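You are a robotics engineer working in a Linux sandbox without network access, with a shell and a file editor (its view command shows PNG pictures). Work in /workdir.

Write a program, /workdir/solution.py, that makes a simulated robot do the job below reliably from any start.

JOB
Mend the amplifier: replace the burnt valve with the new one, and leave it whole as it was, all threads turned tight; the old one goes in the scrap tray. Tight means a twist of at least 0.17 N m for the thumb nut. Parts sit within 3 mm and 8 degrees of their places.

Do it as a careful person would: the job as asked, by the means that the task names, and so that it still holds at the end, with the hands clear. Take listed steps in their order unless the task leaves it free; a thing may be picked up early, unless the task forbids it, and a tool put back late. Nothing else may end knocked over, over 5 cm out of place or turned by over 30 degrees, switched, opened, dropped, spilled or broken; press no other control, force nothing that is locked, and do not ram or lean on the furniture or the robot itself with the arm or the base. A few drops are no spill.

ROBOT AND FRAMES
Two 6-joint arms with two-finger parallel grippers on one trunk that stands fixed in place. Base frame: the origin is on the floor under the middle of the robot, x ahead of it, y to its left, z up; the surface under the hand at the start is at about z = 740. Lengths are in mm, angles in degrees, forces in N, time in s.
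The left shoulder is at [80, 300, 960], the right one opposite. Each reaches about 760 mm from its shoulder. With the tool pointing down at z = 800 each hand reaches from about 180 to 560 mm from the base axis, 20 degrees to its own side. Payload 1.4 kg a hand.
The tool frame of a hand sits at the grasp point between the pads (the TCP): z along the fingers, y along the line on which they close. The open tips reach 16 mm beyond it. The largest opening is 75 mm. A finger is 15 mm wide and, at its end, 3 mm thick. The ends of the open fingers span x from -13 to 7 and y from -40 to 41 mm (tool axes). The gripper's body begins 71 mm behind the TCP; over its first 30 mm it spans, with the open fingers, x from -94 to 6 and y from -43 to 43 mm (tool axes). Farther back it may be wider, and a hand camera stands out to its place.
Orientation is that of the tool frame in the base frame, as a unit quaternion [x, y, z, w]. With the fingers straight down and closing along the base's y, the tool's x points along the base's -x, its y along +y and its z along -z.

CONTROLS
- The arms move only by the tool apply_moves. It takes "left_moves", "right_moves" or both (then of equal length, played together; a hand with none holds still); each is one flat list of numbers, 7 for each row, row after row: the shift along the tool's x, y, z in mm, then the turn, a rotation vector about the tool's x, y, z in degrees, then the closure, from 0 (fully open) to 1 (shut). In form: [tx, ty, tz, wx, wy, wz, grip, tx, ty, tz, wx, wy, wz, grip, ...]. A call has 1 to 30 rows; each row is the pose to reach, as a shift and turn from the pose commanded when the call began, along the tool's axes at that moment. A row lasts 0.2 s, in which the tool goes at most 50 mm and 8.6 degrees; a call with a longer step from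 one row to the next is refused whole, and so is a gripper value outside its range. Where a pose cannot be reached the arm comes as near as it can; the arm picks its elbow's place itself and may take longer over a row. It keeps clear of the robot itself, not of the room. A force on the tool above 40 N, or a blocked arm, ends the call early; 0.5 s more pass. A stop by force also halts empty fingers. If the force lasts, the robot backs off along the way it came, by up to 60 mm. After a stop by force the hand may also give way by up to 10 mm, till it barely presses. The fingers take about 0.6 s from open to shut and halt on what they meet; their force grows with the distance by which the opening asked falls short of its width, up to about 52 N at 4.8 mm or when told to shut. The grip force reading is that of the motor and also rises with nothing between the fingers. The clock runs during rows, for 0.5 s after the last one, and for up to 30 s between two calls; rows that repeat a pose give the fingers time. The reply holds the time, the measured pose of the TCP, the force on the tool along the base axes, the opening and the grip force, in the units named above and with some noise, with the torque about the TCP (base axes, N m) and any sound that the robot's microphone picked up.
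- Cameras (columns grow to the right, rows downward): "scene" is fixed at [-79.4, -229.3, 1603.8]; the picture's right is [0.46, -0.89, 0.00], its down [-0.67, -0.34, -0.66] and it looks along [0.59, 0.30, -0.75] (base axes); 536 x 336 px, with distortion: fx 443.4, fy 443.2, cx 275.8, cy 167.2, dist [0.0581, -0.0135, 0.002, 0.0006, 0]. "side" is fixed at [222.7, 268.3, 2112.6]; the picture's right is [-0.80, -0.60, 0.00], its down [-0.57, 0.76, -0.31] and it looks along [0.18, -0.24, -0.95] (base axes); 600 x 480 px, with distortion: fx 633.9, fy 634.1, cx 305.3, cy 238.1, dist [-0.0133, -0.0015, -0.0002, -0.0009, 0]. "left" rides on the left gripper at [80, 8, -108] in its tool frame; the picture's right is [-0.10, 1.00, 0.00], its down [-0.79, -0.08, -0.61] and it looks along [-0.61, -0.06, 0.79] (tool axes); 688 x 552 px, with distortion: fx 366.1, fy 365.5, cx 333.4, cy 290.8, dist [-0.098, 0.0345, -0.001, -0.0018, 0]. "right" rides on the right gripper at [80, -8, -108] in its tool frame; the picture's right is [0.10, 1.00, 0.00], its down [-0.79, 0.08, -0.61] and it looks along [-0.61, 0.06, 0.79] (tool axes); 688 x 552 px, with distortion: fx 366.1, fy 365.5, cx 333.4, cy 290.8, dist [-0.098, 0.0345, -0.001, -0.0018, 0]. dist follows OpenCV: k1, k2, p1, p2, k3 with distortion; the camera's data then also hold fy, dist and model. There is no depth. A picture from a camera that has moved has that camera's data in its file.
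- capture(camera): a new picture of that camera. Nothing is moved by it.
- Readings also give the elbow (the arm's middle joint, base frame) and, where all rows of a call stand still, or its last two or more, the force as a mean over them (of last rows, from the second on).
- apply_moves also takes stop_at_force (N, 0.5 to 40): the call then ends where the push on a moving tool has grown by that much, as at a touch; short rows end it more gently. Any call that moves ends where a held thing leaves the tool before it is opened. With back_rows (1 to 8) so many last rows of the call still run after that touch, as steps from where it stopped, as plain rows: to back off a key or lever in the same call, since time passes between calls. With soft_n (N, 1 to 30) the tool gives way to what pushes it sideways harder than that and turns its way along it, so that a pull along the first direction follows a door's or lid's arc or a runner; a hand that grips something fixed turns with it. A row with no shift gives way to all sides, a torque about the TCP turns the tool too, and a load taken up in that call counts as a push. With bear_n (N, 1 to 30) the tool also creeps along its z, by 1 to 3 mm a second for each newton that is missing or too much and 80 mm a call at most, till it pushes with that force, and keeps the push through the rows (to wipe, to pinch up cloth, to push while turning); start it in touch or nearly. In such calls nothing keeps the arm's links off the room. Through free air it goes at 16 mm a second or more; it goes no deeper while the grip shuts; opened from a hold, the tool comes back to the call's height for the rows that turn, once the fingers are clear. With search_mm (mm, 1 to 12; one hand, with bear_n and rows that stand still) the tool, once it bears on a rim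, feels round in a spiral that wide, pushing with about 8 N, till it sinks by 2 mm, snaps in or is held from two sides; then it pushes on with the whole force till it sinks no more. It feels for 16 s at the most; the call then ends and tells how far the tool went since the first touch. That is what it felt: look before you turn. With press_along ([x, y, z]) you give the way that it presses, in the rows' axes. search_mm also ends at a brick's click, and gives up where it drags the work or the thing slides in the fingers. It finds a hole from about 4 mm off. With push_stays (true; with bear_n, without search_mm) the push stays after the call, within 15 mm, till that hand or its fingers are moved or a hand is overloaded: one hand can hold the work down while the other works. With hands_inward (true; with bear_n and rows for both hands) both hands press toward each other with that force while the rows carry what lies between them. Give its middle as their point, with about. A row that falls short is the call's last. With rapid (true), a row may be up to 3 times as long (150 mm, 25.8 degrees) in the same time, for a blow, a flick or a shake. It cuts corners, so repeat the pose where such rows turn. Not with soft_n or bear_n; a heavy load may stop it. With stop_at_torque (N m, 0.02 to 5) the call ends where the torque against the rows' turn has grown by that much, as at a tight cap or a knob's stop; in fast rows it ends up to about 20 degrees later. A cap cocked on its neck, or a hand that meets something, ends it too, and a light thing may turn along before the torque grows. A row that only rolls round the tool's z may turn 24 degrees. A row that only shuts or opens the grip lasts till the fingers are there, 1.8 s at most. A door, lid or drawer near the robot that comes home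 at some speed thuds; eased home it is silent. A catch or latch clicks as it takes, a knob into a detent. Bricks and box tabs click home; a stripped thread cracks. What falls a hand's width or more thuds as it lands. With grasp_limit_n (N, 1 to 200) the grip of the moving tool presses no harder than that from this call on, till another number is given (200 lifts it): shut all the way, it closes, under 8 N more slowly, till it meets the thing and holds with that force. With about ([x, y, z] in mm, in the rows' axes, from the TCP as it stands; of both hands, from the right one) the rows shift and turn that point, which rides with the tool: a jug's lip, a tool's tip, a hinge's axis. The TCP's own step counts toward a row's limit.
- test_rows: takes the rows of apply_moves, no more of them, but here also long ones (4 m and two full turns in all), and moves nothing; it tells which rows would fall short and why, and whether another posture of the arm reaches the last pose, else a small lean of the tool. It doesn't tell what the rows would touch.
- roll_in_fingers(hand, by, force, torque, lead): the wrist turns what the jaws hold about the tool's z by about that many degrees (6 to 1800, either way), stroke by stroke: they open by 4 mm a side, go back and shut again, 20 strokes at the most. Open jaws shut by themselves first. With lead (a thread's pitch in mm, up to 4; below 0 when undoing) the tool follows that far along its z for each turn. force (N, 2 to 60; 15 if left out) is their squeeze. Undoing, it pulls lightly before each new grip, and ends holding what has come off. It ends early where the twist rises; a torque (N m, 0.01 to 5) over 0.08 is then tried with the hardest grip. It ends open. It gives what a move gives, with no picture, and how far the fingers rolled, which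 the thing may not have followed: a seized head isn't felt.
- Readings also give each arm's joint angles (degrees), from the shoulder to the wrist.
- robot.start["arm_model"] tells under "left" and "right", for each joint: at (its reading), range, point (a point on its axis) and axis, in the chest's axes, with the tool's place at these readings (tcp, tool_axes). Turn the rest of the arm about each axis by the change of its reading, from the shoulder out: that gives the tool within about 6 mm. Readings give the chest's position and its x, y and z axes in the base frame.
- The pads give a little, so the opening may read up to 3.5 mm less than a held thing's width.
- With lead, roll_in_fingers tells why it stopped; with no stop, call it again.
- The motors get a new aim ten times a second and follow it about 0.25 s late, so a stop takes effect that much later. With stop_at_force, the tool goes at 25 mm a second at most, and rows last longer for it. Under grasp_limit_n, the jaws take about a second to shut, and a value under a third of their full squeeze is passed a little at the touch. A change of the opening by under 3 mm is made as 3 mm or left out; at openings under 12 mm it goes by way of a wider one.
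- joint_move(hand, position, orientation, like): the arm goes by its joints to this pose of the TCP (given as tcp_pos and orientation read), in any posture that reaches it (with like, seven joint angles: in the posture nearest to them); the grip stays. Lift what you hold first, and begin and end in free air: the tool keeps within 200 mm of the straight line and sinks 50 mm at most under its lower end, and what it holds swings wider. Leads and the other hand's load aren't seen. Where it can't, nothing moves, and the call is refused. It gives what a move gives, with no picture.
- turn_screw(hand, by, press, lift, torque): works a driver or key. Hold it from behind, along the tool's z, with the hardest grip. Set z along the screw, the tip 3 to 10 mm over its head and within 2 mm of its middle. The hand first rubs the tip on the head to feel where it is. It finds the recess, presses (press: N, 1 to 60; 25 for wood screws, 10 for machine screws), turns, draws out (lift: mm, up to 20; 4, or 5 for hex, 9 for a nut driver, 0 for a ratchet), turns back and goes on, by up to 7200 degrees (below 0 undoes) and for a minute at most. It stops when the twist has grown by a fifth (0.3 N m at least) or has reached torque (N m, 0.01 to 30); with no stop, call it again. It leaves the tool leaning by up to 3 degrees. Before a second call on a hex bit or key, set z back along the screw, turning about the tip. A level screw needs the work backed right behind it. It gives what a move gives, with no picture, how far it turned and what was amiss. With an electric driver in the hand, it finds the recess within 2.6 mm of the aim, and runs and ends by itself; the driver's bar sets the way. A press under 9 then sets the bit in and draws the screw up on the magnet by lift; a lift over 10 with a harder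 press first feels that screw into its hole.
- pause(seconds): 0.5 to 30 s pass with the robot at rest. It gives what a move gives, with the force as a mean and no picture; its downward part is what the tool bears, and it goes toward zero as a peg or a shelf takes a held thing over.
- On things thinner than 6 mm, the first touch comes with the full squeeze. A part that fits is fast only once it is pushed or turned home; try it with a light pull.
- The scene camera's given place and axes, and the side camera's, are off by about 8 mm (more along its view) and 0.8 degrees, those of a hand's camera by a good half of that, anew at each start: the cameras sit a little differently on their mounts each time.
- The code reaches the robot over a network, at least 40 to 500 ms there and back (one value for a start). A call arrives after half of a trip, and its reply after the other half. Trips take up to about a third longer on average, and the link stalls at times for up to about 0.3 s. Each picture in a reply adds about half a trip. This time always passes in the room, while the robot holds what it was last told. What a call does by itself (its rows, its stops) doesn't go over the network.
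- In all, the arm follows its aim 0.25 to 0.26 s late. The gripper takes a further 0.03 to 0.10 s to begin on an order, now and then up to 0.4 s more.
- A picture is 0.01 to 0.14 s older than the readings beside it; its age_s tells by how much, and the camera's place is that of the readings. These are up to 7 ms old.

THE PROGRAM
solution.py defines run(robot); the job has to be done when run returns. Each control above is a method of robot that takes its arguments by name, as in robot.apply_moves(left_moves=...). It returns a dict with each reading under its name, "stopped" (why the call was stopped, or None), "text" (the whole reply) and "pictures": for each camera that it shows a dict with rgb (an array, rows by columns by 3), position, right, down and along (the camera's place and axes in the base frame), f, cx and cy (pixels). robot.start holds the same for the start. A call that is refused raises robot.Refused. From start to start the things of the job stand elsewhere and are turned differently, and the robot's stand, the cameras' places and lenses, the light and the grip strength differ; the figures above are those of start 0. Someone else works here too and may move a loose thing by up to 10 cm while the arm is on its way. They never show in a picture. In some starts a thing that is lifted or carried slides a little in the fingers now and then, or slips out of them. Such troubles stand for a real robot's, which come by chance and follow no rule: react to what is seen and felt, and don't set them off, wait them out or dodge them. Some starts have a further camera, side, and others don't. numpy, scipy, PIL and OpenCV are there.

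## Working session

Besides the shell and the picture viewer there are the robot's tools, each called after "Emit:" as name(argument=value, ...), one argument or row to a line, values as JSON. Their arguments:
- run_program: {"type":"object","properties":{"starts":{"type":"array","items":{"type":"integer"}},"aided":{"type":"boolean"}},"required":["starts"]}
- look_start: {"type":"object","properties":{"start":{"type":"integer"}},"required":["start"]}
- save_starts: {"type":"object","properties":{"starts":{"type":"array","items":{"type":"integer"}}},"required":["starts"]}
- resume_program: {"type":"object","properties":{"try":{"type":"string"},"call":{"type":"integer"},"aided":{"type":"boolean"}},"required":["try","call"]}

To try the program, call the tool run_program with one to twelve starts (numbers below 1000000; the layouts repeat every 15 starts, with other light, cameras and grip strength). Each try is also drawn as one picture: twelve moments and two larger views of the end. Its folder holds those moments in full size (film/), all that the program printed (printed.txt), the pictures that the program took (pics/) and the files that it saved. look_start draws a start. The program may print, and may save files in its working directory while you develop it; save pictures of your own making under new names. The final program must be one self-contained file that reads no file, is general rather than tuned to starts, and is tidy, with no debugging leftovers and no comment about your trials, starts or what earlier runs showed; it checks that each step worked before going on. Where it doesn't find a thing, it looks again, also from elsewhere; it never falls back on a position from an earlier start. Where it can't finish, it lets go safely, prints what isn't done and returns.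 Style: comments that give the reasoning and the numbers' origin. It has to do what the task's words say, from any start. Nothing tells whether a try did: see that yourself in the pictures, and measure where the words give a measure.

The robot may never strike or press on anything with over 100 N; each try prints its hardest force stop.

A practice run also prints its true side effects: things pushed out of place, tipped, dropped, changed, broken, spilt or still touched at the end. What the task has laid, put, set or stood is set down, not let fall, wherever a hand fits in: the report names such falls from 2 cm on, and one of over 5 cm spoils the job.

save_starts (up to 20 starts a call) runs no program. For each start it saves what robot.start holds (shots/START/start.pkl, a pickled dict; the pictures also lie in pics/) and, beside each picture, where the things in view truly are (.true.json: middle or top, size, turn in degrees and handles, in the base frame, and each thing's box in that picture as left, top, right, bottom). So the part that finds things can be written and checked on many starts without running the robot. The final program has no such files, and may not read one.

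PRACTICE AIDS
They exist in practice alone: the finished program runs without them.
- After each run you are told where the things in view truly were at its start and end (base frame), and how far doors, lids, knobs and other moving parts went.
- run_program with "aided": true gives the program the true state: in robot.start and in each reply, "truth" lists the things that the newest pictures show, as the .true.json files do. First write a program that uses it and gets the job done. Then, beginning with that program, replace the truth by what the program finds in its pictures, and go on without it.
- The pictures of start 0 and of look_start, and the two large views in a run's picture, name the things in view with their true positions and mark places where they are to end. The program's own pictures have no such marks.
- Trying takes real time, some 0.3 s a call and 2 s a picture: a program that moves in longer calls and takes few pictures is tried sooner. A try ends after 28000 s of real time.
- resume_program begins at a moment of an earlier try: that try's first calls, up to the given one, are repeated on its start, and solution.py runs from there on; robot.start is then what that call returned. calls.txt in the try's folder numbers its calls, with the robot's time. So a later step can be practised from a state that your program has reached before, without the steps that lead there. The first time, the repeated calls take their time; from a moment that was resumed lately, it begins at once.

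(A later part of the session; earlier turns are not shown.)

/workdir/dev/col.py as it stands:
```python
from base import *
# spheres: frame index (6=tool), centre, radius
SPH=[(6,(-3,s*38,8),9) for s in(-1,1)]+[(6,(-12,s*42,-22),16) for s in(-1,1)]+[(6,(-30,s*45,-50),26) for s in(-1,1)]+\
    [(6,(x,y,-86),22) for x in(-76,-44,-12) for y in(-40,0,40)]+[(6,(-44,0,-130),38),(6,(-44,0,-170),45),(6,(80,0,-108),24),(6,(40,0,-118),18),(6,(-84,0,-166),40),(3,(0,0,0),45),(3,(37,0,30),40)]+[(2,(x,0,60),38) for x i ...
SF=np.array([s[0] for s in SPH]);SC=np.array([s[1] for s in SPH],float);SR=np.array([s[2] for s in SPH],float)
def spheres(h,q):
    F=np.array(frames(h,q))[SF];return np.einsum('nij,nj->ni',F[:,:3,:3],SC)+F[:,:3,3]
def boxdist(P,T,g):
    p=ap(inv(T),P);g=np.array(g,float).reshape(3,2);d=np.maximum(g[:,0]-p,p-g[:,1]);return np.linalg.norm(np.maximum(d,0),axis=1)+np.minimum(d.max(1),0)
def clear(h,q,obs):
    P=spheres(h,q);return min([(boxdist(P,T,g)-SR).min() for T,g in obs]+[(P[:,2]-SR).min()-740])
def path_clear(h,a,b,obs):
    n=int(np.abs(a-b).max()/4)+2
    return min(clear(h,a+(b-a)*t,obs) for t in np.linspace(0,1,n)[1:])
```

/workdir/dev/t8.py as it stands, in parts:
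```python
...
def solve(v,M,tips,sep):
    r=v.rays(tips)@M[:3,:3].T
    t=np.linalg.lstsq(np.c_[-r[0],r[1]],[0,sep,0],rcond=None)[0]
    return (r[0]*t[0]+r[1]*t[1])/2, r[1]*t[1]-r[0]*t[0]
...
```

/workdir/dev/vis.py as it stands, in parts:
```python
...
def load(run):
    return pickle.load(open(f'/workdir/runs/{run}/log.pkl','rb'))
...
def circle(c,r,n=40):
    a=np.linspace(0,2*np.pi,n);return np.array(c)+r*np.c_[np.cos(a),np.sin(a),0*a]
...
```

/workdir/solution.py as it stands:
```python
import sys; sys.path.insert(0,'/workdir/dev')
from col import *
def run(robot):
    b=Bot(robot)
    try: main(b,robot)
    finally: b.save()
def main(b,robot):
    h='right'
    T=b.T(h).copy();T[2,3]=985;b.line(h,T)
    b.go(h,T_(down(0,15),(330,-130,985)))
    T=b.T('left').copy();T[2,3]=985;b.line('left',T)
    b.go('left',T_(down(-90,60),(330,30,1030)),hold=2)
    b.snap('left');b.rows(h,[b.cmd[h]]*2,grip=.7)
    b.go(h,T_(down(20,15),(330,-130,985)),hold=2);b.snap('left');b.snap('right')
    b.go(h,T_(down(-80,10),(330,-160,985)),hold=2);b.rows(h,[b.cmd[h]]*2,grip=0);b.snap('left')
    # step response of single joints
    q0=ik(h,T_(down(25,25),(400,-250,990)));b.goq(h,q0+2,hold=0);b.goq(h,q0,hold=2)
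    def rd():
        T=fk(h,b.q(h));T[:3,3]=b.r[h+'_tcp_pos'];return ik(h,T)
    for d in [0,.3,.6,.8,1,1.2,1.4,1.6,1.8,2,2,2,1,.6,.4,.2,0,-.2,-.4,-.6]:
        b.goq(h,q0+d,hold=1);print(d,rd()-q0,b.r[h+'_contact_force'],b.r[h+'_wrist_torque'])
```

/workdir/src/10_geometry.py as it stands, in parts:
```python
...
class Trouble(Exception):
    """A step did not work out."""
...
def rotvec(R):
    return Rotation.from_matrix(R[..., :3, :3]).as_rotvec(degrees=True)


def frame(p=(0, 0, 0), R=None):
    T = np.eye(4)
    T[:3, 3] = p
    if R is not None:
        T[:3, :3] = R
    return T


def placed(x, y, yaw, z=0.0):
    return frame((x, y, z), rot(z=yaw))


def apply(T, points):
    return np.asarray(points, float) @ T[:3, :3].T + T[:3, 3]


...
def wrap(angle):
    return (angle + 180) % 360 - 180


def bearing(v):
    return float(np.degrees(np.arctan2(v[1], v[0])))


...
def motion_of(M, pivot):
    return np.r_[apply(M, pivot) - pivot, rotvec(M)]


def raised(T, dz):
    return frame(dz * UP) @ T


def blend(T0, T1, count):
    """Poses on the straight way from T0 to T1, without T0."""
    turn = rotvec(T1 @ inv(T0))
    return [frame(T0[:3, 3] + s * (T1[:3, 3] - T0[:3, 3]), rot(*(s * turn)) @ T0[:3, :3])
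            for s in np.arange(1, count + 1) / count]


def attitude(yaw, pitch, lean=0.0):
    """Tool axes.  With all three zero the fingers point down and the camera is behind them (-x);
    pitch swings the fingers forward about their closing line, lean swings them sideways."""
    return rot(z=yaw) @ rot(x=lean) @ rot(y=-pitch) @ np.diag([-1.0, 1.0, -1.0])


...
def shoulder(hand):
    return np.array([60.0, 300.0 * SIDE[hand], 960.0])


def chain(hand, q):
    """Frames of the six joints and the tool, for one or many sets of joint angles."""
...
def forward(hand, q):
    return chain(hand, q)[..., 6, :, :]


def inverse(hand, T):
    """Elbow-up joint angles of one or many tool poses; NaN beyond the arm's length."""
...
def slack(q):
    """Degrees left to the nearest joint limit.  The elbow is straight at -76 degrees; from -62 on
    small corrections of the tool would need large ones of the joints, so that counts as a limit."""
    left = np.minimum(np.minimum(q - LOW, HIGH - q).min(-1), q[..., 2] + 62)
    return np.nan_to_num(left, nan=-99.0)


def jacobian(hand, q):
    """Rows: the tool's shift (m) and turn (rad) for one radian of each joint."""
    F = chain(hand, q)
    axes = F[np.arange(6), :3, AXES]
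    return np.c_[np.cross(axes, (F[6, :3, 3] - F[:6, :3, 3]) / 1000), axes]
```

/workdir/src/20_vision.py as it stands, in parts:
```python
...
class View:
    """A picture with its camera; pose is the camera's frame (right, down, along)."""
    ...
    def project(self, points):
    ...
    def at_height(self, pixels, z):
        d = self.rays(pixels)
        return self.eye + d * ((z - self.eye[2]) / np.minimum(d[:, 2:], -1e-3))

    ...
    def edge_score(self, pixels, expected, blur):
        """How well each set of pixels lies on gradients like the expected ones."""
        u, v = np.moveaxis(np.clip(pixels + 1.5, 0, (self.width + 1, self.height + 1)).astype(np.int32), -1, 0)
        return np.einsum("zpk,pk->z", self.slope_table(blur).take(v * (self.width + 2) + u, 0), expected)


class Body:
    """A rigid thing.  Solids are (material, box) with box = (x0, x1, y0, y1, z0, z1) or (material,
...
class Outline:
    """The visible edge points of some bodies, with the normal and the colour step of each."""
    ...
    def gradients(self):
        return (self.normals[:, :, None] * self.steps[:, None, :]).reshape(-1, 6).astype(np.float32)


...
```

View /workdir/v/a.png

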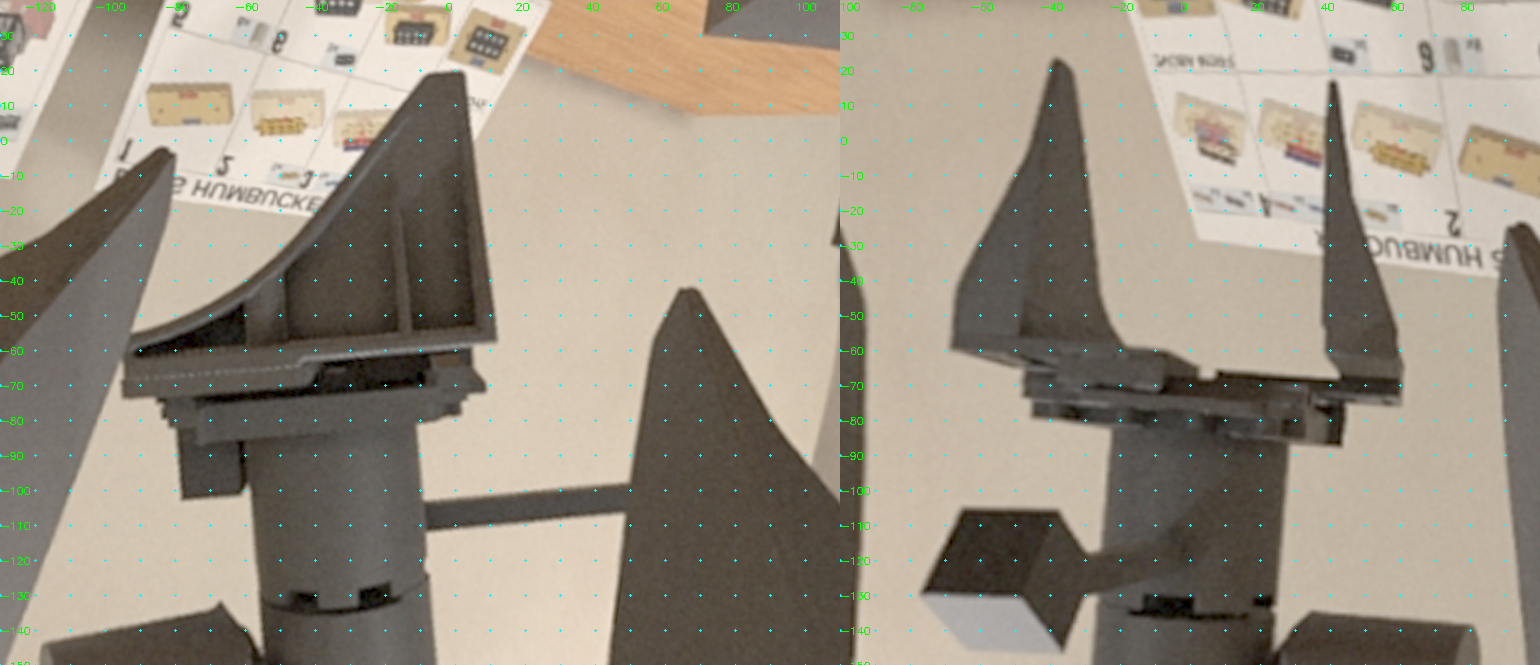

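```bash
cd /workdir/src
cat > 30_arm.py <<'E'

# ---------------------------------------------------------------- the arm

# Spheres round the moving parts: (frame of the chain, centre, radius).  The fingers' spheres are
# given for the shut finger on the +y side; sizes are those of the task's text and of the hand's pictures.
FINGER_SPHERES = [((0.5, 1.5, 10), 6.5), ((-5, 3, -2), 10), ((-12, 5, -20), 16), ((-8, 10, -46), 15),
                  ((-36, 8, -44), 18), ((-66, 8, -60), 16), ((-88, 8, -66), 11)]
ARM_SPHERES = ([(6, (x, y, -80), 17) for x in (-78, -56, -32, -8) for y in (-30, 0, 30)]
               + [(6, (-44, 0, z), 32) for z in (-105, -135, -166)]
               + [(6, (85, 0, -115), 21), (6, (50, 0, -113), 12), (6, (15, 0, -110), 12)]
               + [(3, (74, 0, 55), 42), (3, (0, 0, 0), 45), (3, (30, 0, 45), 38), (2, (0, 0, 0), 55)]
               + [(2, (x, 0, 60), 38) for x in (60, 120, 185)])
# What the hand's camera sees of a finger and of the rail behind it, as corners in the tool frame.
FINGER_CORNERS = [(6, 0, 16), (6, 2.5, 16), (-5, 0, 16), (-5, 2.5, 16), (-50, 0, -40), (-90, 0, -61),
                  (-90, 24, -61), (4, 24, -61), (4, 0, -61), (4, 18, -38), (4, 0, -75), (4, 24, -75)]
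FINGER_TIP = np.array([6.0, 1.0, 16.0])
FULL_OPENING = 75.0


def box_distance(points, pose, box):
    """Signed distance of points from a box."""
    p, spans = apply(inv(pose), points), np.reshape(box, (3, 2))
    d = np.maximum(spans[:, 0] - p, p - spans[:, 1])
    return norm(np.maximum(d, 0), axis=-1) + np.minimum(d.max(-1), 0)


class Arm:
    """One arm.  Its readings are off by offsets of the joints, of its foot and of the hand, which
    are learnt from pictures; all poses that go in and out of this class are true ones."""

    # Deviations of these offsets (six joints, foot, hand shift, hand turn) before any picture: the
    # task names 2 to 6 degrees for the hand, nearly all from the wrist.  The foot's yaw and level
    # place can't be told from the work's place, so they stay zero.
    UNKNOWN = np.array([0.01, 1, 1, 3, 3, 3, 0.01, 0.01, 6, 8, 8, 8, 0.5, 0.5, 0.5])
    # Play of the gears: a joint trails its motor by this much.
    BACKLASH = np.array([0.24, 0.08, 0.03, 0.03, 0.08, 0.1])

    def __init__(self, robot, hand):
        self.robot, self.hand = robot, hand
        self.errors = np.zeros(15)
        self.trail = np.zeros(6)
        self.read(robot.start)
        self.aim, self.aim_known = self.q.copy(), False
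        self.closure = 0.0
        self.load = []    # spheres (centre, radius) of what is held, in the tool frame
        self.given_mount = inv(self.reading) @ View(robot.start["pictures"][hand]).pose
        self.mount = self.given_mount.copy()    # the camera as seen from the real fingers
        # Friction stops each joint this far short of its aim, going down and going up.
        self.dead = np.array([[0.5, 1.1, 0.9, 0.9, 0.8, 0.9]] * 2)

    # -- readings and the error model

    def read(self, reply):
        side, key = SIDE[self.hand], self.hand + "_"
        j = reply[key + "joint angles"]
        joints = np.array([-side * j[0], j[1], j[3] - 90, j[4], side * (j[5] - 90), -side * j[6]])
        # The place is read finely, the attitude is rounded both ways it is given: take their mean.
        turn = Rotation.from_quat(reply[key + "orientation"]).as_matrix()
        turn = rot(*0.6 * rotvec(forward(self.hand, joints)[:3, :3] @ turn.T)) @ turn
        self.reading = frame(reply[key + "tcp_pos"], turn)
        q = inverse(self.hand, self.reading)
        q = q if np.abs(q - joints).max() < 1 else joints
        if hasattr(self, "q"):
            self.trail = np.clip(self.trail - (q - self.q), -self.BACKLASH, self.BACKLASH)
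        self.q, self.reply = q, reply
        self.opening = reply[key + "opening"]

    def camera_pose(self, q, errors):
        return (frame(errors[6:9]) @ forward(self.hand, q + errors[:6])
                @ frame(errors[9:12], rot(*errors[12:])) @ self.given_mount)

    def hand_offset(self):
        return frame(self.errors[9:12], rot(*self.errors[12:])) @ self.given_mount @ inv(self.mount)

    def pose_at(self, q):
        return self.camera_pose(q, self.errors) @ inv(self.mount)

    @property
    def joints(self):
        return self.q + self.trail

    @property
    def pose(self):
        return self.pose_at(self.joints)

    def joints_for(self, poses):
        flange = frame(-self.errors[6:9]) @ np.asarray(poses) @ inv(self.hand_offset())
        return inverse(self.hand, flange) - self.errors[:6]

    def look(self):
        """A picture from the hand, placed by the error model, with the hand itself masked."""
        view = View(self.robot.capture(camera=self.hand)["pictures"][self.hand])
        view.pose = self.camera_pose(self.joints, self.errors)
        pose = self.pose
        for side in (1, -1):
            corners = (np.array(FINGER_CORNERS) + (0, self.opening / 2, 0)) * (1, side, 1)
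            cv2.fillConvexPoly(view.hidden, cv2.convexHull(np.int32(view.project(apply(pose, corners)))), 1)
        rail = view.project(apply(pose, [(-70, -45, -64), (-70, 45, -64), (0, -45, -62), (0, 45, -62)]))
        view.hidden[int(rail[2:, 1].min()) - 8:] = 1
        margin = 7 if self.mount is not None and (self.mount != self.given_mount).any() else 45
        view.hidden = cv2.dilate(view.hidden, np.ones((margin, margin), np.uint8))
        return view

    # -- clearance

    def spheres(self, q, opening=None):
        """Centres (poses x spheres x 3) and radii of the arm, the fingers and the load."""
        half = (self.opening if opening is None else opening) / 2
        parts = ARM_SPHERES + [(6, c, r) for c, r in self.load] + [
            (6, (x, side * (y + half), z), r) for (x, y, z), r in FINGER_SPHERES for side in (1, -1)]
        frames = frame(self.errors[6:9]) @ chain(self.hand, np.atleast_2d(q) + self.errors[:6])
        frames[:, 6] = frames[:, 6] @ self.hand_offset()
        index, centres, radii = (np.array(part) for part in zip(*parts))
        return np.einsum("nsij,sj->nsi", frames[:, index, :3], np.c_[centres, np.ones(len(index))]), radii

    def clearance(self, q, obstacles, opening=None, table=True):
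        """Least gap to the obstacles (pose, box) and the table for each set of joint angles."""
        centres, radii = self.spheres(np.nan_to_num(q), opening)
        gaps = [box_distance(centres, pose, box) for pose, box in obstacles]
        if table:
            gaps.append(centres[..., 2] - TABLE)
        return np.where(slack(np.atleast_2d(q)) > 1, (np.min(gaps, 0) - radii).min(1), -99.0)

    def route(self, goal, obstacles, gap):
        """Joint waypoints to the goal: straight if that is clear, else by the shortest of many detours."""
        start = np.clip(self.q, LOW + 1.5, HIGH - 1.5)
        ends = self.clearance(np.array([start, goal]), obstacles)

        def clear(a, b, first, last):
            # Near its ends a way need not be clearer than these ends are.
            count = int(np.abs(b - a).max() / 2.5) + 2
            s = np.linspace(0, 1, count)
            need = np.minimum.reduce([gap + 0 * s, first - 2 + 1.2 * s * count, last - 2 + 1.2 * (1 - s) * count])
            return (self.clearance(a + s[:, None] * (b - a), obstacles) >= need).all()

        if clear(start, goal, *ends):
            return [goal]
        rng = np.random.default_rng(0)
        weight = np.array([1.5, 1.5, 1.2, 0.7, 0.6, 0.4])
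        vias = (start + rng.random((1500, 1)) * (goal - start)
                + rng.normal(size=(1500, 6)) / weight * rng.uniform(4, 30, (1500, 1)))
        vias = vias[self.clearance(vias, obstacles) > gap + 5]
        vias = vias[np.argsort(norm((vias - start) * weight, axis=1) + norm((vias - goal) * weight, axis=1))]
        outward, inward = [], []
        for via in vias[:150].tolist() + vias[150::4].tolist():
            via = np.array(via)
            out, back = clear(start, via, ends[0], 99), clear(via, goal, 99, ends[1])
            if out and back:
                return [via, goal]
            outward += [via] * int(out)
            inward += [via] * int(back)
        for a in outward[:25]:
            for b in inward[:25]:
                if clear(a, b, 99, 99):
                    return [a, b, goal]
        raise Trouble("no clear way for the arm")

    # -- moving

    def send(self, aims, **options):
        """Play joint aims, one a row.  Steps that are too long for a row are split."""
        aims = np.clip(aims, LOW + 0.6, HIGH - 0.6)
        poses, last = [], self.aim
        for aim in aims:
            count = 1
            while True:
                part = forward(self.hand, np.linspace(last, aim, count + 1))
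                steps = inv(part[:-1]) @ part[1:]
                if norm(steps[:, :3, 3], axis=1).max() < 40 and norm(rotvec(steps), axis=1).max() < 8.3:
                    break
                count += 1
            poses += list(part[1:])
            last = aim
        origin = forward(self.hand, self.aim)
        for first in range(0, len(poses), 30):
            steps = inv(origin) @ np.array(poses[first:first + 30])
            rows = np.c_[steps[:, :3, 3], rotvec(steps), np.full(len(steps), self.closure)]
            self.read(self.robot.apply_moves(**{self.hand + "_moves": rows.ravel().tolist()}, **options))
            origin = poses[first:first + 30][-1]
            if self.reply["stopped"] or "out of reach" in self.reply["text"]:
                self.aim, self.aim_known = self.q.copy(), False
                raise Trouble("the arm stopped: %s" % (self.reply["stopped"] or "out of reach"))
        self.aim = last

    def renew_aim(self):
        """Rows count from the last aim, which is unknown at the start and after a stop: set it anew."""
        self.read(self.robot.joint_move(hand=self.hand, position=self.reading[:3, 3].tolist(),
                                        orientation=Rotation.from_matrix(self.reading[:3, :3]).as_quat().tolist()))

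    def lead(self, way):
        """How far the aim has to run ahead of joints that move the given way (-1 to 1 each)."""
        return way * np.where(way > 0, self.dead[1], self.dead[0])

    def run_joints(self, path, push=0.0, learn=True, **options):
        """Follow joint angles, with the aim ahead by the friction and by a steady push."""
        path = np.asarray(path)
        if not (slack(path) > -1).all():
            raise Trouble("a pose is out of reach")
        steps = np.diff(np.vstack([self.joints, path]), axis=0)
        way, trail, aims = np.zeros(6), self.trail, []
        for q, step in zip(path, steps):
            way = np.clip(way + step / 0.12, -1, 1)
            trail = np.clip(trail - step, -self.BACKLASH, self.BACKLASH)
            aims.append(q - trail + self.lead(way))
        before = self.q
        self.send(np.array(aims + aims[-1:]) + push, **options)
        if learn:
            for j in np.flatnonzero((np.abs(way) == 1) & (way * (self.q - before) > 0.5)):
                short = np.clip(way[j] * (self.aim[j] - self.q[j]), 0, 2.2)
                self.dead[int(way[j] > 0), j] += 0.4 * (short - self.dead[int(way[j] > 0), j])

    def travel(self, goal, obstacles, gap=15):
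        """Go to a pose through free air."""
        if not self.aim_known:
            self.aim, self.aim_known = inverse(self.hand, self.reading), True
            self.renew_aim()
        goal = self.joints_for(goal)
        if slack(goal) < 0:
            raise Trouble("a pose is out of reach")
        for q in self.route(goal, obstacles, gap):
            # The last bit is taken slowly, so that the joints don't coast past it.
            near = q - (q - self.joints) * min(0.5, 1.5 / max(np.abs(q - self.joints).max(), 1e-6))
            self.run_joints([near, q])

    def follow(self, poses, **options):
        self.run_joints(self.joints_for(poses), **options)

    def line(self, goal, step=8.0, **options):
        """Go straight to a pose, step mm a row."""
        far = max(norm(goal[:3, 3] - self.pose[:3, 3]) / step, norm(rotvec(goal @ inv(self.pose))) / (0.6 * step))
        self.follow(blend(self.pose, goal, int(far) + 1), **options)

    def settle(self, goal, point=(0, 0, 0), within=0.4, tries=6):
        """Creep onto a pose till the given point of the tool is right; returns what is left in mm."""
        extra, last_way = np.zeros(6), np.zeros(6)
        for attempt in range(tries + 1):
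            miss = motion_of(goal @ inv(self.pose), apply(self.pose, point))
            if attempt == tries or (norm(miss[:3]) < within and norm(miss[3:]) < 0.6):
                break
            # Joints move in small jerks.  Mend the place rather than the attitude, with few joints.
            J = jacobian(self.hand, self.q).T
            J[:3] = np.radians(1000 * J[:3] + np.cross(J[3:].T, apply(self.pose, point) - self.pose[:3, 3]).T)
            weight = np.array([1, 1, 1, 0.8, 0.8, 0.8])
            moving = np.ones(6, bool)
            for _ in range(5):
                A = J * moving * weight[:, None]
                step = np.linalg.solve(A.T @ A + 0.15 * np.eye(6), A.T @ (miss * weight))
                idle = moving & (np.abs(step) < 0.035)
                if not idle.any():
                    break
                moving[np.argmin(np.where(idle, np.abs(step), 9))] = False
            way = np.sign(step) * moving
            extra *= way == last_way
            target = self.q + step + np.where(moving, self.trail + way * self.BACKLASH, 0)
            self.send([target + self.lead(way) + way * extra])
            extra += np.clip(way * (target - self.q), -0.2, 0.25)
            last_way = way
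        return float(norm(miss[:3]))

    def relax(self):
        """Take the aim back to where the joints are, so that they push on nothing."""
        self.send([self.q + (self.dead[1] - self.dead[0]) / 2])

    def open_to(self, opening):
        self.closure = float(np.clip(1 - opening / FULL_OPENING, 0, 1))
        self.send([self.aim])

    def grip(self, force):
        """Shut with a limited force; returns the opening."""
        self.closure = 1.0
        self.send([self.q + (self.dead[1] - self.dead[0]) / 2] * 2, grasp_limit_n=force)
        return self.opening

E
cat > 40_parts.py <<'E'

# ---------------------------------------------------------------- the parts
# The amplifier's frame: origin on the floor under the middle socket, x to the right as one faces the
# knobs, y to the back.  All sizes were measured in hand-camera pictures.

DECK = 796.0
STUD_X = 101.0
CHASSIS = [("red", (-130, 130, -38, 102, 748, 794)), ("cream", (-122.5, 122.5, -38.5, -38, 751.5, 791)),
           ("dark", (-111, -33.3, 58, 86, DECK, 857.5)), ("dark", (40.3, 104, 58, 86, DECK, 845.5)),
           ("steel", (4, 72, 14.8, DECK, 846)),
           (None, (-102, -42, 46, 98, DECK, 850)), (None, (48, 96, 46, 98, DECK, 840)),
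           (None, (0, 20, -53, -38, 765, 785)), (None, (48, 68, -53, -38, 765, 785))]
# The cage's frame is the amplifier's when it is in place.
CAGE_TOP = 890.0
CAGE = ([("dark", (-113, 113, -31, 31, DECK, CAGE_TOP)), (None, (-45, 45, -5.5, 5.5, CAGE_TOP, 924))]
        + [("slot", (s * x - 1.8, s * x + 1.8, -19, 19, CAGE_TOP, CAGE_TOP + 0.1))
           for s in (-1, 1) for x in (4, 12, 20, 28, 52, 60, 68, 76, 84)])
# A nut's frame is at the foot of its hub.
NUT = [("brass", (0, 0, 11.85, 5.5, 13.7))]
NUT_GRIP_HEIGHT = 9.6

E
cat > 50_job.py <<'E'

# ---------------------------------------------------------------- finding the amplifier

def find_amplifier(view, slop):
    """Pose and quality of the best fit of the closed amplifier anywhere in a picture.
    slop: how far (mm, degrees) the camera may be off."""
    # Its chassis is the only large dark red thing: try places round all such pixels, in all turns.
    f = view.features
    red = (f[..., 1] - 0.9 * f[..., 2] > 0.35) & (view.hidden == 0)
    red = cv2.morphologyEx(red.astype(np.uint8), cv2.MORPH_OPEN, np.ones((2, 2), np.uint8))
    if red.sum() < 10:
        return None, 0.0
    spots = view.at_height(np.argwhere(red)[:, ::-1], DECK - 10)[:, :2]
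    cell, low = 7.0, np.array([100.0, -800.0])
    grid = np.histogram2d(*spots.T, bins=[low[0] + cell * np.arange(115), low[1] + cell * np.arange(230)])[0]
    grid = (grid > 0).astype(np.float32)
    tried = []
    for yaw in np.arange(0, 360, 6.0):
        # The share of red cells under the chassis picks the places that are worth scoring.
        corners = apply(placed(0, 0, yaw), [(-135, -43, 0), (135, -43, 0), (135, 107, 0), (-135, 107, 0)])
        kernel = cv2.fillConvexPoly(np.zeros((57, 57), np.float32), np.int32(corners[:, 1::-1] / cell + 28.5), 1)
        cover = cv2.filter2D(grid, -1, kernel, borderType=cv2.BORDER_CONSTANT)
        cells = np.argwhere(cover > max(0.4 * cover.max(), 5))
        for block in np.unique(cells // 30, axis=0):
            places = low + cell * (cells[(cells // 30 == block).all(1)] + 0.5)
            middle = places.mean(0)
            outline = Outline(view, closed_amplifier(placed(*middle, yaw), coarse=True), border=100)
            if len(outline.points) > 20:
                pixels = view.project(outline.points + np.c_[places - middle, 0 * places[:, 0]][:, None])
                score = view.edge_score(pixels, outline.gradients(), 2) / np.sqrt(len(outline.points))
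                tried.append((score.max(), *places[score.argmax()], yaw))
    best = None, 0.0
    for _, x, y, yaw in sorted(tried, reverse=True)[:8]:
        spread = [slop[0], slop[0], slop[0], slop[1], slop[1], 3]
        found = fit(view, closed_amplifier(placed(x, y, yaw), coarse=True, step=5), spread, (x, y, 830))
        if found and found.quality > best[1] and found.support > 25:
            best = found.motion @ placed(x, y, yaw), found.quality
    if best[0] is None:
        return best
    return placed(*apply(best[0], (0, 0, 830))[:2], bearing(best[0][:2, 0])), best[1]


def closed_amplifier(pose, coarse=False, step=10.0):
    if coarse:
        nuts = [("brass", (s * STUD_X, 0, 11.85, CAGE_TOP + 5.5, CAGE_TOP + 13.7)) for s in (1, -1)]
        return [Body(CHASSIS + CAGE[:2] + nuts, pose, step)]
    return [Body(CHASSIS, pose), Body(CAGE, pose)] + [Body(NUT, pose @ frame((s * STUD_X, 0, CAGE_TOP))) for s in (1, -1)]


def finger_tips(arm, views):
    """The camera's place relative to the open fingers, or None.  In the mean of many pictures the
    background blurs to an even tone, and the two dark tips stand out."""
    grey = np.mean([view.rgb.mean(2) for view in views], 0).astype(np.float32)
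    view = views[0]
    tips = [(FINGER_TIP + (0, FULL_OPENING / 2, 0)) * (1, side, 1) for side in (-1, 1)]
    pixels = []
    for u, v in view.project(apply(view.pose @ inv(arm.given_mount), tips)).astype(int):
        patch = cv2.resize(grey[v - 45:v + 55, u - 50:u + 50], None, fx=4, fy=4, interpolation=cv2.INTER_CUBIC)
        level = (np.percentile(patch[-40:], 10) + np.median(patch[:80])) / 2
        for _ in range(3):
            count, labels = cv2.connectedComponents((patch < level).astype(np.uint8))
            if count < 2:
                return None
            rows, columns = np.nonzero(labels == 1 + np.bincount(labels[-1], minlength=count)[1:].argmax())
            top = rows.min()
            middle = columns[rows < top + 12].mean()
            if not (24 < top < 370 and 12 < middle < 388):
                return None
            c = int(middle)
            level = (np.median(patch[top - 20:top - 8, c - 12:c + 12]) + np.median(patch[top + 14:top + 28, c - 4:c + 4])) / 2
        pixels.append((u - 50 + (middle + 0.5) / 4 - 0.5, v - 45 + top / 4 - 0.5))
    rays = view.rays(pixels) @ view.pose[:3, :3] @ arm.given_mount[:3, :3].T
    a, b = rays * np.linalg.lstsq(np.c_[-rays[0], rays[1]], tips[1] - tips[0], rcond=None)[0][:, None]
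    mount = frame((tips[0] + tips[1] - a - b) / 2, arm.given_mount[:3, :3])
    LOG("tips", pixels, b - a, mount[:3, 3] - arm.given_mount[:3, 3])
    if norm(b - a - tips[1] + tips[0]) < 1.6 and norm(mount[:3, 3] - arm.given_mount[:3, 3]) < 16:
        return mount
    return None


class Job:
    def __init__(self, robot):
        self.robot = robot
        self.arms = {hand: Arm(robot, hand) for hand in SIDE}
        self.arm = None
        self.amp = None

    # -- the room

    def obstacles(self):
        idle = next(arm for arm in self.arms.values() if arm is not self.arm)
        centres, radii = idle.spheres(idle.q)
        low, high = (centres[0] - radii[:, None]).min(0), (centres[0] + radii[:, None]).max(0)
        return [(np.eye(4), np.c_[low, high].ravel()), (np.eye(4), (-150, 140, -450, 450, 0, 900)),
                (np.eye(4), (-120, 40, -60, 60, 0, 1800)),
                (self.amp, (-130, 130, -53, 102, TABLE, DECK)), (self.amp, (-111, 104, 46, 98, TABLE, 858)),
                (self.amp, (-113, 113, -31, 31, TABLE, 904)), (self.amp, (-45, 45, -6, 6, TABLE, 924)),
                (self.amp, (-400, 700, 200, 600, TABLE, 1020)), (self.amp, (-900, -370, -900, 600, 0, 2000))]

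    # -- getting to know the place

    def find_work(self):
        for arm in self.arms.values():
            arm.line(raised(arm.pose, 985 - arm.pose[2, 3]), step=25, learn=False)
        found = []
        for camera in ("scene", "side"):
            if camera in self.robot.start["pictures"]:
                found.append(find_amplifier(View(self.robot.capture(camera=camera)["pictures"][camera]), (8, 0.8)))
        self.amp, quality = max(found, key=lambda f: f[1])
        LOG("amp", self.amp[:2, 3], bearing(self.amp[:2, 0]), [f[1] for f in found])
        self.arm = min(self.arms.values(), key=lambda arm: norm(shoulder(arm.hand)[:2] - self.amp[:2, 3]))

    def calibrate(self):
        """Learn the arm's errors and the amplifier's place together, from pictures in varied postures."""
        arm, rough = self.arm, self.amp
        deviation = np.r_[arm.UNKNOWN, 15, 15, 3]
        # What no offset explains (flex and play) is about half a millimetre and 0.13 degrees.
        scatter = np.diag(np.array([0.5, 0.5, 0.6, 0.13, 0.13, 0.15]) ** 2)
        pivot = np.array([0, 0, 860.0])

        def seen_amp(q, x):
            return inv(arm.camera_pose(q, x[:15])) @ rough @ placed(*x[15:])

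        def slopes(q, x):
            back = inv(seen_amp(q, x))
            return np.transpose([motion_of(back @ seen_amp(q, x + d), pivot) for d in 0.01 * np.eye(18)]) / 0.01

        x, covariance, sightings, views = np.zeros(18), np.diag(deviation ** 2), [], []
        rng = np.random.default_rng(0)
        for number in range(16):
            if len(sightings) >= 9 and (mount := finger_tips(arm, views)) is not None:
                arm.mount = mount
                return
            # Of some postures that show the amplifier above the fingers, take the one that tells most.
            poses = []
            for _ in range(500):
                out = bearing(self.amp[:2, 3] - shoulder(arm.hand)[:2])
                R = attitude(out + rng.uniform(-95, 95), rng.uniform(-5, 45), rng.uniform(-30, 30)) @ arm.mount[:3, :3]
                ray = R @ (rng.uniform(-0.15, 0.15), rng.uniform(-0.45, -0.3), 1)
                eye = apply(self.amp, (rng.uniform(-40, 40), 15, 850)) - rng.uniform(190, 260) * ray
                poses.append(frame(eye, R) @ inv(arm.mount))
            qs, gap = arm.joints_for(poses), 30 if sightings else 55
            good = np.flatnonzero((arm.clearance(qs, self.obstacles()) > gap) & (slack(qs) > 5)
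                                  & ((poses @ arm.mount)[:, 2, 3] > 960))[:25]
            gains = [np.linalg.slogdet((J := slopes(qs[i], x)) @ covariance @ J.T + scatter)[1]
                     - 0.002 * np.abs(qs[i] - arm.q).max() for i in good]
            arm.travel(poses[good[np.argmax(gains)]], self.obstacles(), gap - 5)
            view, q = arm.look(), arm.joints
            views.append(view)
            # Fit in the amplifier's frame, where the pose's uncertainty is known.
            view.pose = inv(seen_amp(q, x))
            J = slopes(q, x)
            spread = np.linalg.cholesky(J @ covariance @ J.T + 4 * scatter)
            found = fit(view, closed_amplifier(np.eye(4)), spread, pivot)
            LOG("cal", q.round(), found and (round(found.quality, 2), round(found.support), found.z))
            SHOW("cal", view, found)
            if not found or found.quality < 0.3 or found.support < 60:
                continue
            sightings.append((q, seen_amp(q, x) @ found.motion, inv(inv(found.information + 1e-3 * np.eye(6)) + scatter)))
            for _ in range(3):
                H, g = np.diag(deviation ** -2.0), -x / deviation ** 2
                for q, seen, weight in sightings:
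                    J, miss = slopes(q, x), motion_of(inv(seen_amp(q, x)) @ seen, pivot)
                    weight = weight / (1 + miss @ weight @ miss / 30) if len(sightings) > 3 else weight
                    H, g = H + J.T @ weight @ J, g + J.T @ weight @ miss
                covariance = inv(H)
                x = x + covariance @ g
            arm.errors, self.amp = x[:15], rough @ placed(*x[15:])
            LOG("   x", x, np.array([motion_of(inv(seen_amp(q, x)) @ seen, pivot) for q, seen, _ in sightings]).std(0))
        raise Trouble("could not measure the arm against the amplifier")

E
cat > 90_run.py <<'E'

def run(robot):
    job = Job(robot)
    job.find_work()
    job.calibrate()
E
cat > ../dev/wrap.py <<'E'


# ======== development wrapper
import pickle as _pk, os as _os, time as _time, traceback as _tb
np.set_printoptions(precision=2, suppress=True, linewidth=200)
_W = dict(n=0, quiet=False, t=0, f=None, shown=0, truth=None)
def LOG(*a):
    if _W["f"] is None: _W["f"] = open("log.txt", "w")
    a = [round(float(x), 2) if isinstance(x, (float, np.floating)) else x for x in a]
    print("[%d %.0fs]" % (_W["n"], _W["t"]), *a, file=_W["f"], flush=True)
def TRUTH(name):
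    return [t for t in _W["truth"] or [] if name in t["name"]]
def SHOW(tag, view, found, *more):
    im = cv2.LUT(view.rgb[..., ::-1].copy(), (255 * (np.arange(256) / 255) ** .7).astype(np.uint8))
    cv2.drawContours(im, cv2.findContours(view.hidden, cv2.RETR_LIST, cv2.CHAIN_APPROX_SIMPLE)[0], -1, (120, 60, 0), 1)
    for f in (found,) + more:
        if f:
            for p, w, s in zip(view.project(apply(f.motion, f.outline.points)), f.weights, f.seen):
                if s: cv2.circle(im, tuple(np.int32(p * 16)), 10, (0, 255, 0) if w > .25 else (255, 0, 255), -1, cv2.LINE_AA, 4)
    _os.makedirs("dbg", exist_ok=True); _W["shown"] += 1
    cv2.imwrite("dbg/%04d_%03d_%s.jpg" % (_W["n"], _W["shown"], tag), im, [1, 93])
class _Done(BaseException): pass
class _Robot:
    def __init__(s, robot, replay=None, upto=0):
        s.robot, s.log, s.upto = robot, [], upto
        s.old = _pk.load(open("/workdir/runs/%s/log.pkl" % replay, "rb")) if replay else None
        s.start = s.old["start"] if replay else robot.start
        s.Refused = robot.Refused if robot else RuntimeError
        _W["truth"] = s.start.get("truth")
    def __getattr__(s, name):
        def call(**kw):
            _W["n"] += 1
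            if _W["n"] <= s.upto:
                if _W["n"] > len(s.old["log"]): raise _Done()
                e = s.old["log"][_W["n"] - 1]
                assert e["name"] == name, ("replay differs", _W["n"], e["name"], name)
                r = e["r"]
            elif s.robot is None: raise _Done()
            else:
                try: r = getattr(s.robot, name)(**kw)
                except s.Refused as x: r = dict(refused=str(x))
            s.log.append(dict(name=name, kw=kw, r=r))
            if "refused" in r: LOG("REFUSED", name, r["refused"]); raise s.Refused(r["refused"])
            _W["t"] = r.get("time", _W["t"]); _W["truth"] = r.get("truth", _W["truth"])
            x = [l for l in r["text"].split("\n") if not l.startswith(("left_", "right_", "chest", "time", "taken")) and "joints allow" not in l]
            if x: LOG("  TEXT", name, x)
            return r
        return call
_run = run
def run(robot, replay=REPLAY, upto=UPTO):
    r = _Robot(robot, replay, upto); t = _time.time()
    try: _run(r)
    except _Done: LOG("replay ends")
    except Exception: LOG(_tb.format_exc()); print(_tb.format_exc()[-600:])
    finally:
        LOG("real time", _time.time() - t)
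        if robot: _pk.dump(dict(start=r.start, log=r.log), open("log.pkl", "wb"))
E
cat > ../build.py <<'E'
"""build.py [replay_run upto] -> dev solution.py ; build.py final -> clean solution.py ; build.py off RUN [upto] -> offline replay in /workdir/off"""
import sys,glob,ast,os,shutil
src=''.join(open(f).read() for f in sorted(glob.glob('/workdir/src/*.py')))
a=sys.argv[1:]
def dev(rep,upto): return src+open('/workdir/dev/wrap.py').read().replace('REPLAY',repr(rep)).replace('UPTO',str(upto))
if a[:1]==['final']:
    lines=src.split('\n');drop=set()
    for n in ast.walk(ast.parse(src)):
        if isinstance(n,ast.Expr) and isinstance(n.value,ast.Call) and getattr(n.value.func,'id','') in('LOG','SHOW'): drop|=set(range(n.lineno-1,n.end_lineno))
    out='\n'.join(l for i,l in enumerate(lines) if i not in drop);ast.parse(out);assert 'TRUTH' not in out
    open('/workdir/solution.py','w').write(out)
elif a[:1]==['off']:
    shutil.rmtree('/workdir/off',ignore_errors=True);os.makedirs('/workdir/off');os.chdir('/workdir/off')
    open('off.py','w').write(dev(a[1],int(a[2]) if a[2:] else 10**9));import runpy;runpy.run_path('off.py')['run'](None)
else:
    open('/workdir/solution.py','w').write(dev(a[0] if a else None,int(a[1]) if a else 0))
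open('/workdir/dev/sol.py','w').write(dev(None,0))
E
cd ..; python3 build.py
cat > dev/t10.py <<'E'
from sol import *
import pickle,json,glob,time
for s in range(15):
    st=pickle.load(open(f'/workdir/shots/{s}/start.pkl','rb'))
    th=[t for f in glob.glob(f'/workdir/shots/{s}/pics/*.true.json') for t in json.load(open(f))['things'] if t['name']=='valve cage'][0];o=[]
    for c in('scene','side'):
        t=time.time();A,q=find_amplifier(View(st['pictures'][c]),(8,.8))
        o+=[c,None if A is None else np.r_[A[:2,3]-th['centre'][:2],wrap(bearing(A[:2,0])-th['yaw'])].round(),round(q,2),round(time.time()-t,1)]
    print(s,*o)
E
cd dev; python3 t10.py
```

```text
0 scene [23.  3.  1.] 0.49 3.3 side [-15.  11.   0.] 0.46 5.8
1 scene [7. 4. 0.] 0.47 3.2 side [ 1.  4. -0.] 0.41 3.0
2 scene [-0. 10.  0.] 0.33 2.9 side [-6. -1.  0.] 0.46 4.6
3 scene [ -4. -11.  -0.] 0.44 2.7 side [ 4. 10. -1.] 0.29 2.9
4 scene [-9. -8.  0.] 0.47 2.8 side [ 5. -0. -0.] 0.48 2.7
5 scene [ 5. -5. -1.] 0.4 3.0 side [-2. -2. -0.] 0.43 3.0
6 scene [20. 18.  0.] 0.47 3.0 side [20. -2. -0.] 0.33 4.4
7 scene [8. 7. 1.] 0.46 3.0 side [-22. -15.  -0.] 0.44 3.0
8 scene [10. -2. -0.] 0.44 4.1 side [ 4.  2. -0.] 0.32 3.5
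9 scene [20.  7. -0.] 0.37 3.5 side [ 1. -2. -0.] 0.31 3.7
10 scene [-22.  15.   1.] 0.35 5.5 side [-2. 18.  0.] 0.37 5.4
11 scene [-11.   4.   1.] 0.45 4.1 side [-5. -7.  0.] 0.51 4.8
12 scene [ 7. -7. -0.] 0.41 3.3 side [-6.  4. -0.] 0.42 3.1
13 scene [-9. -6.  0.] 0.49 2.7 side [2. 8. 0.] 0.47 4.8
14 scene [-2. -0.  0.] 0.49 3.1 side [ 4. -5. -0.] 0.46 4.3
```

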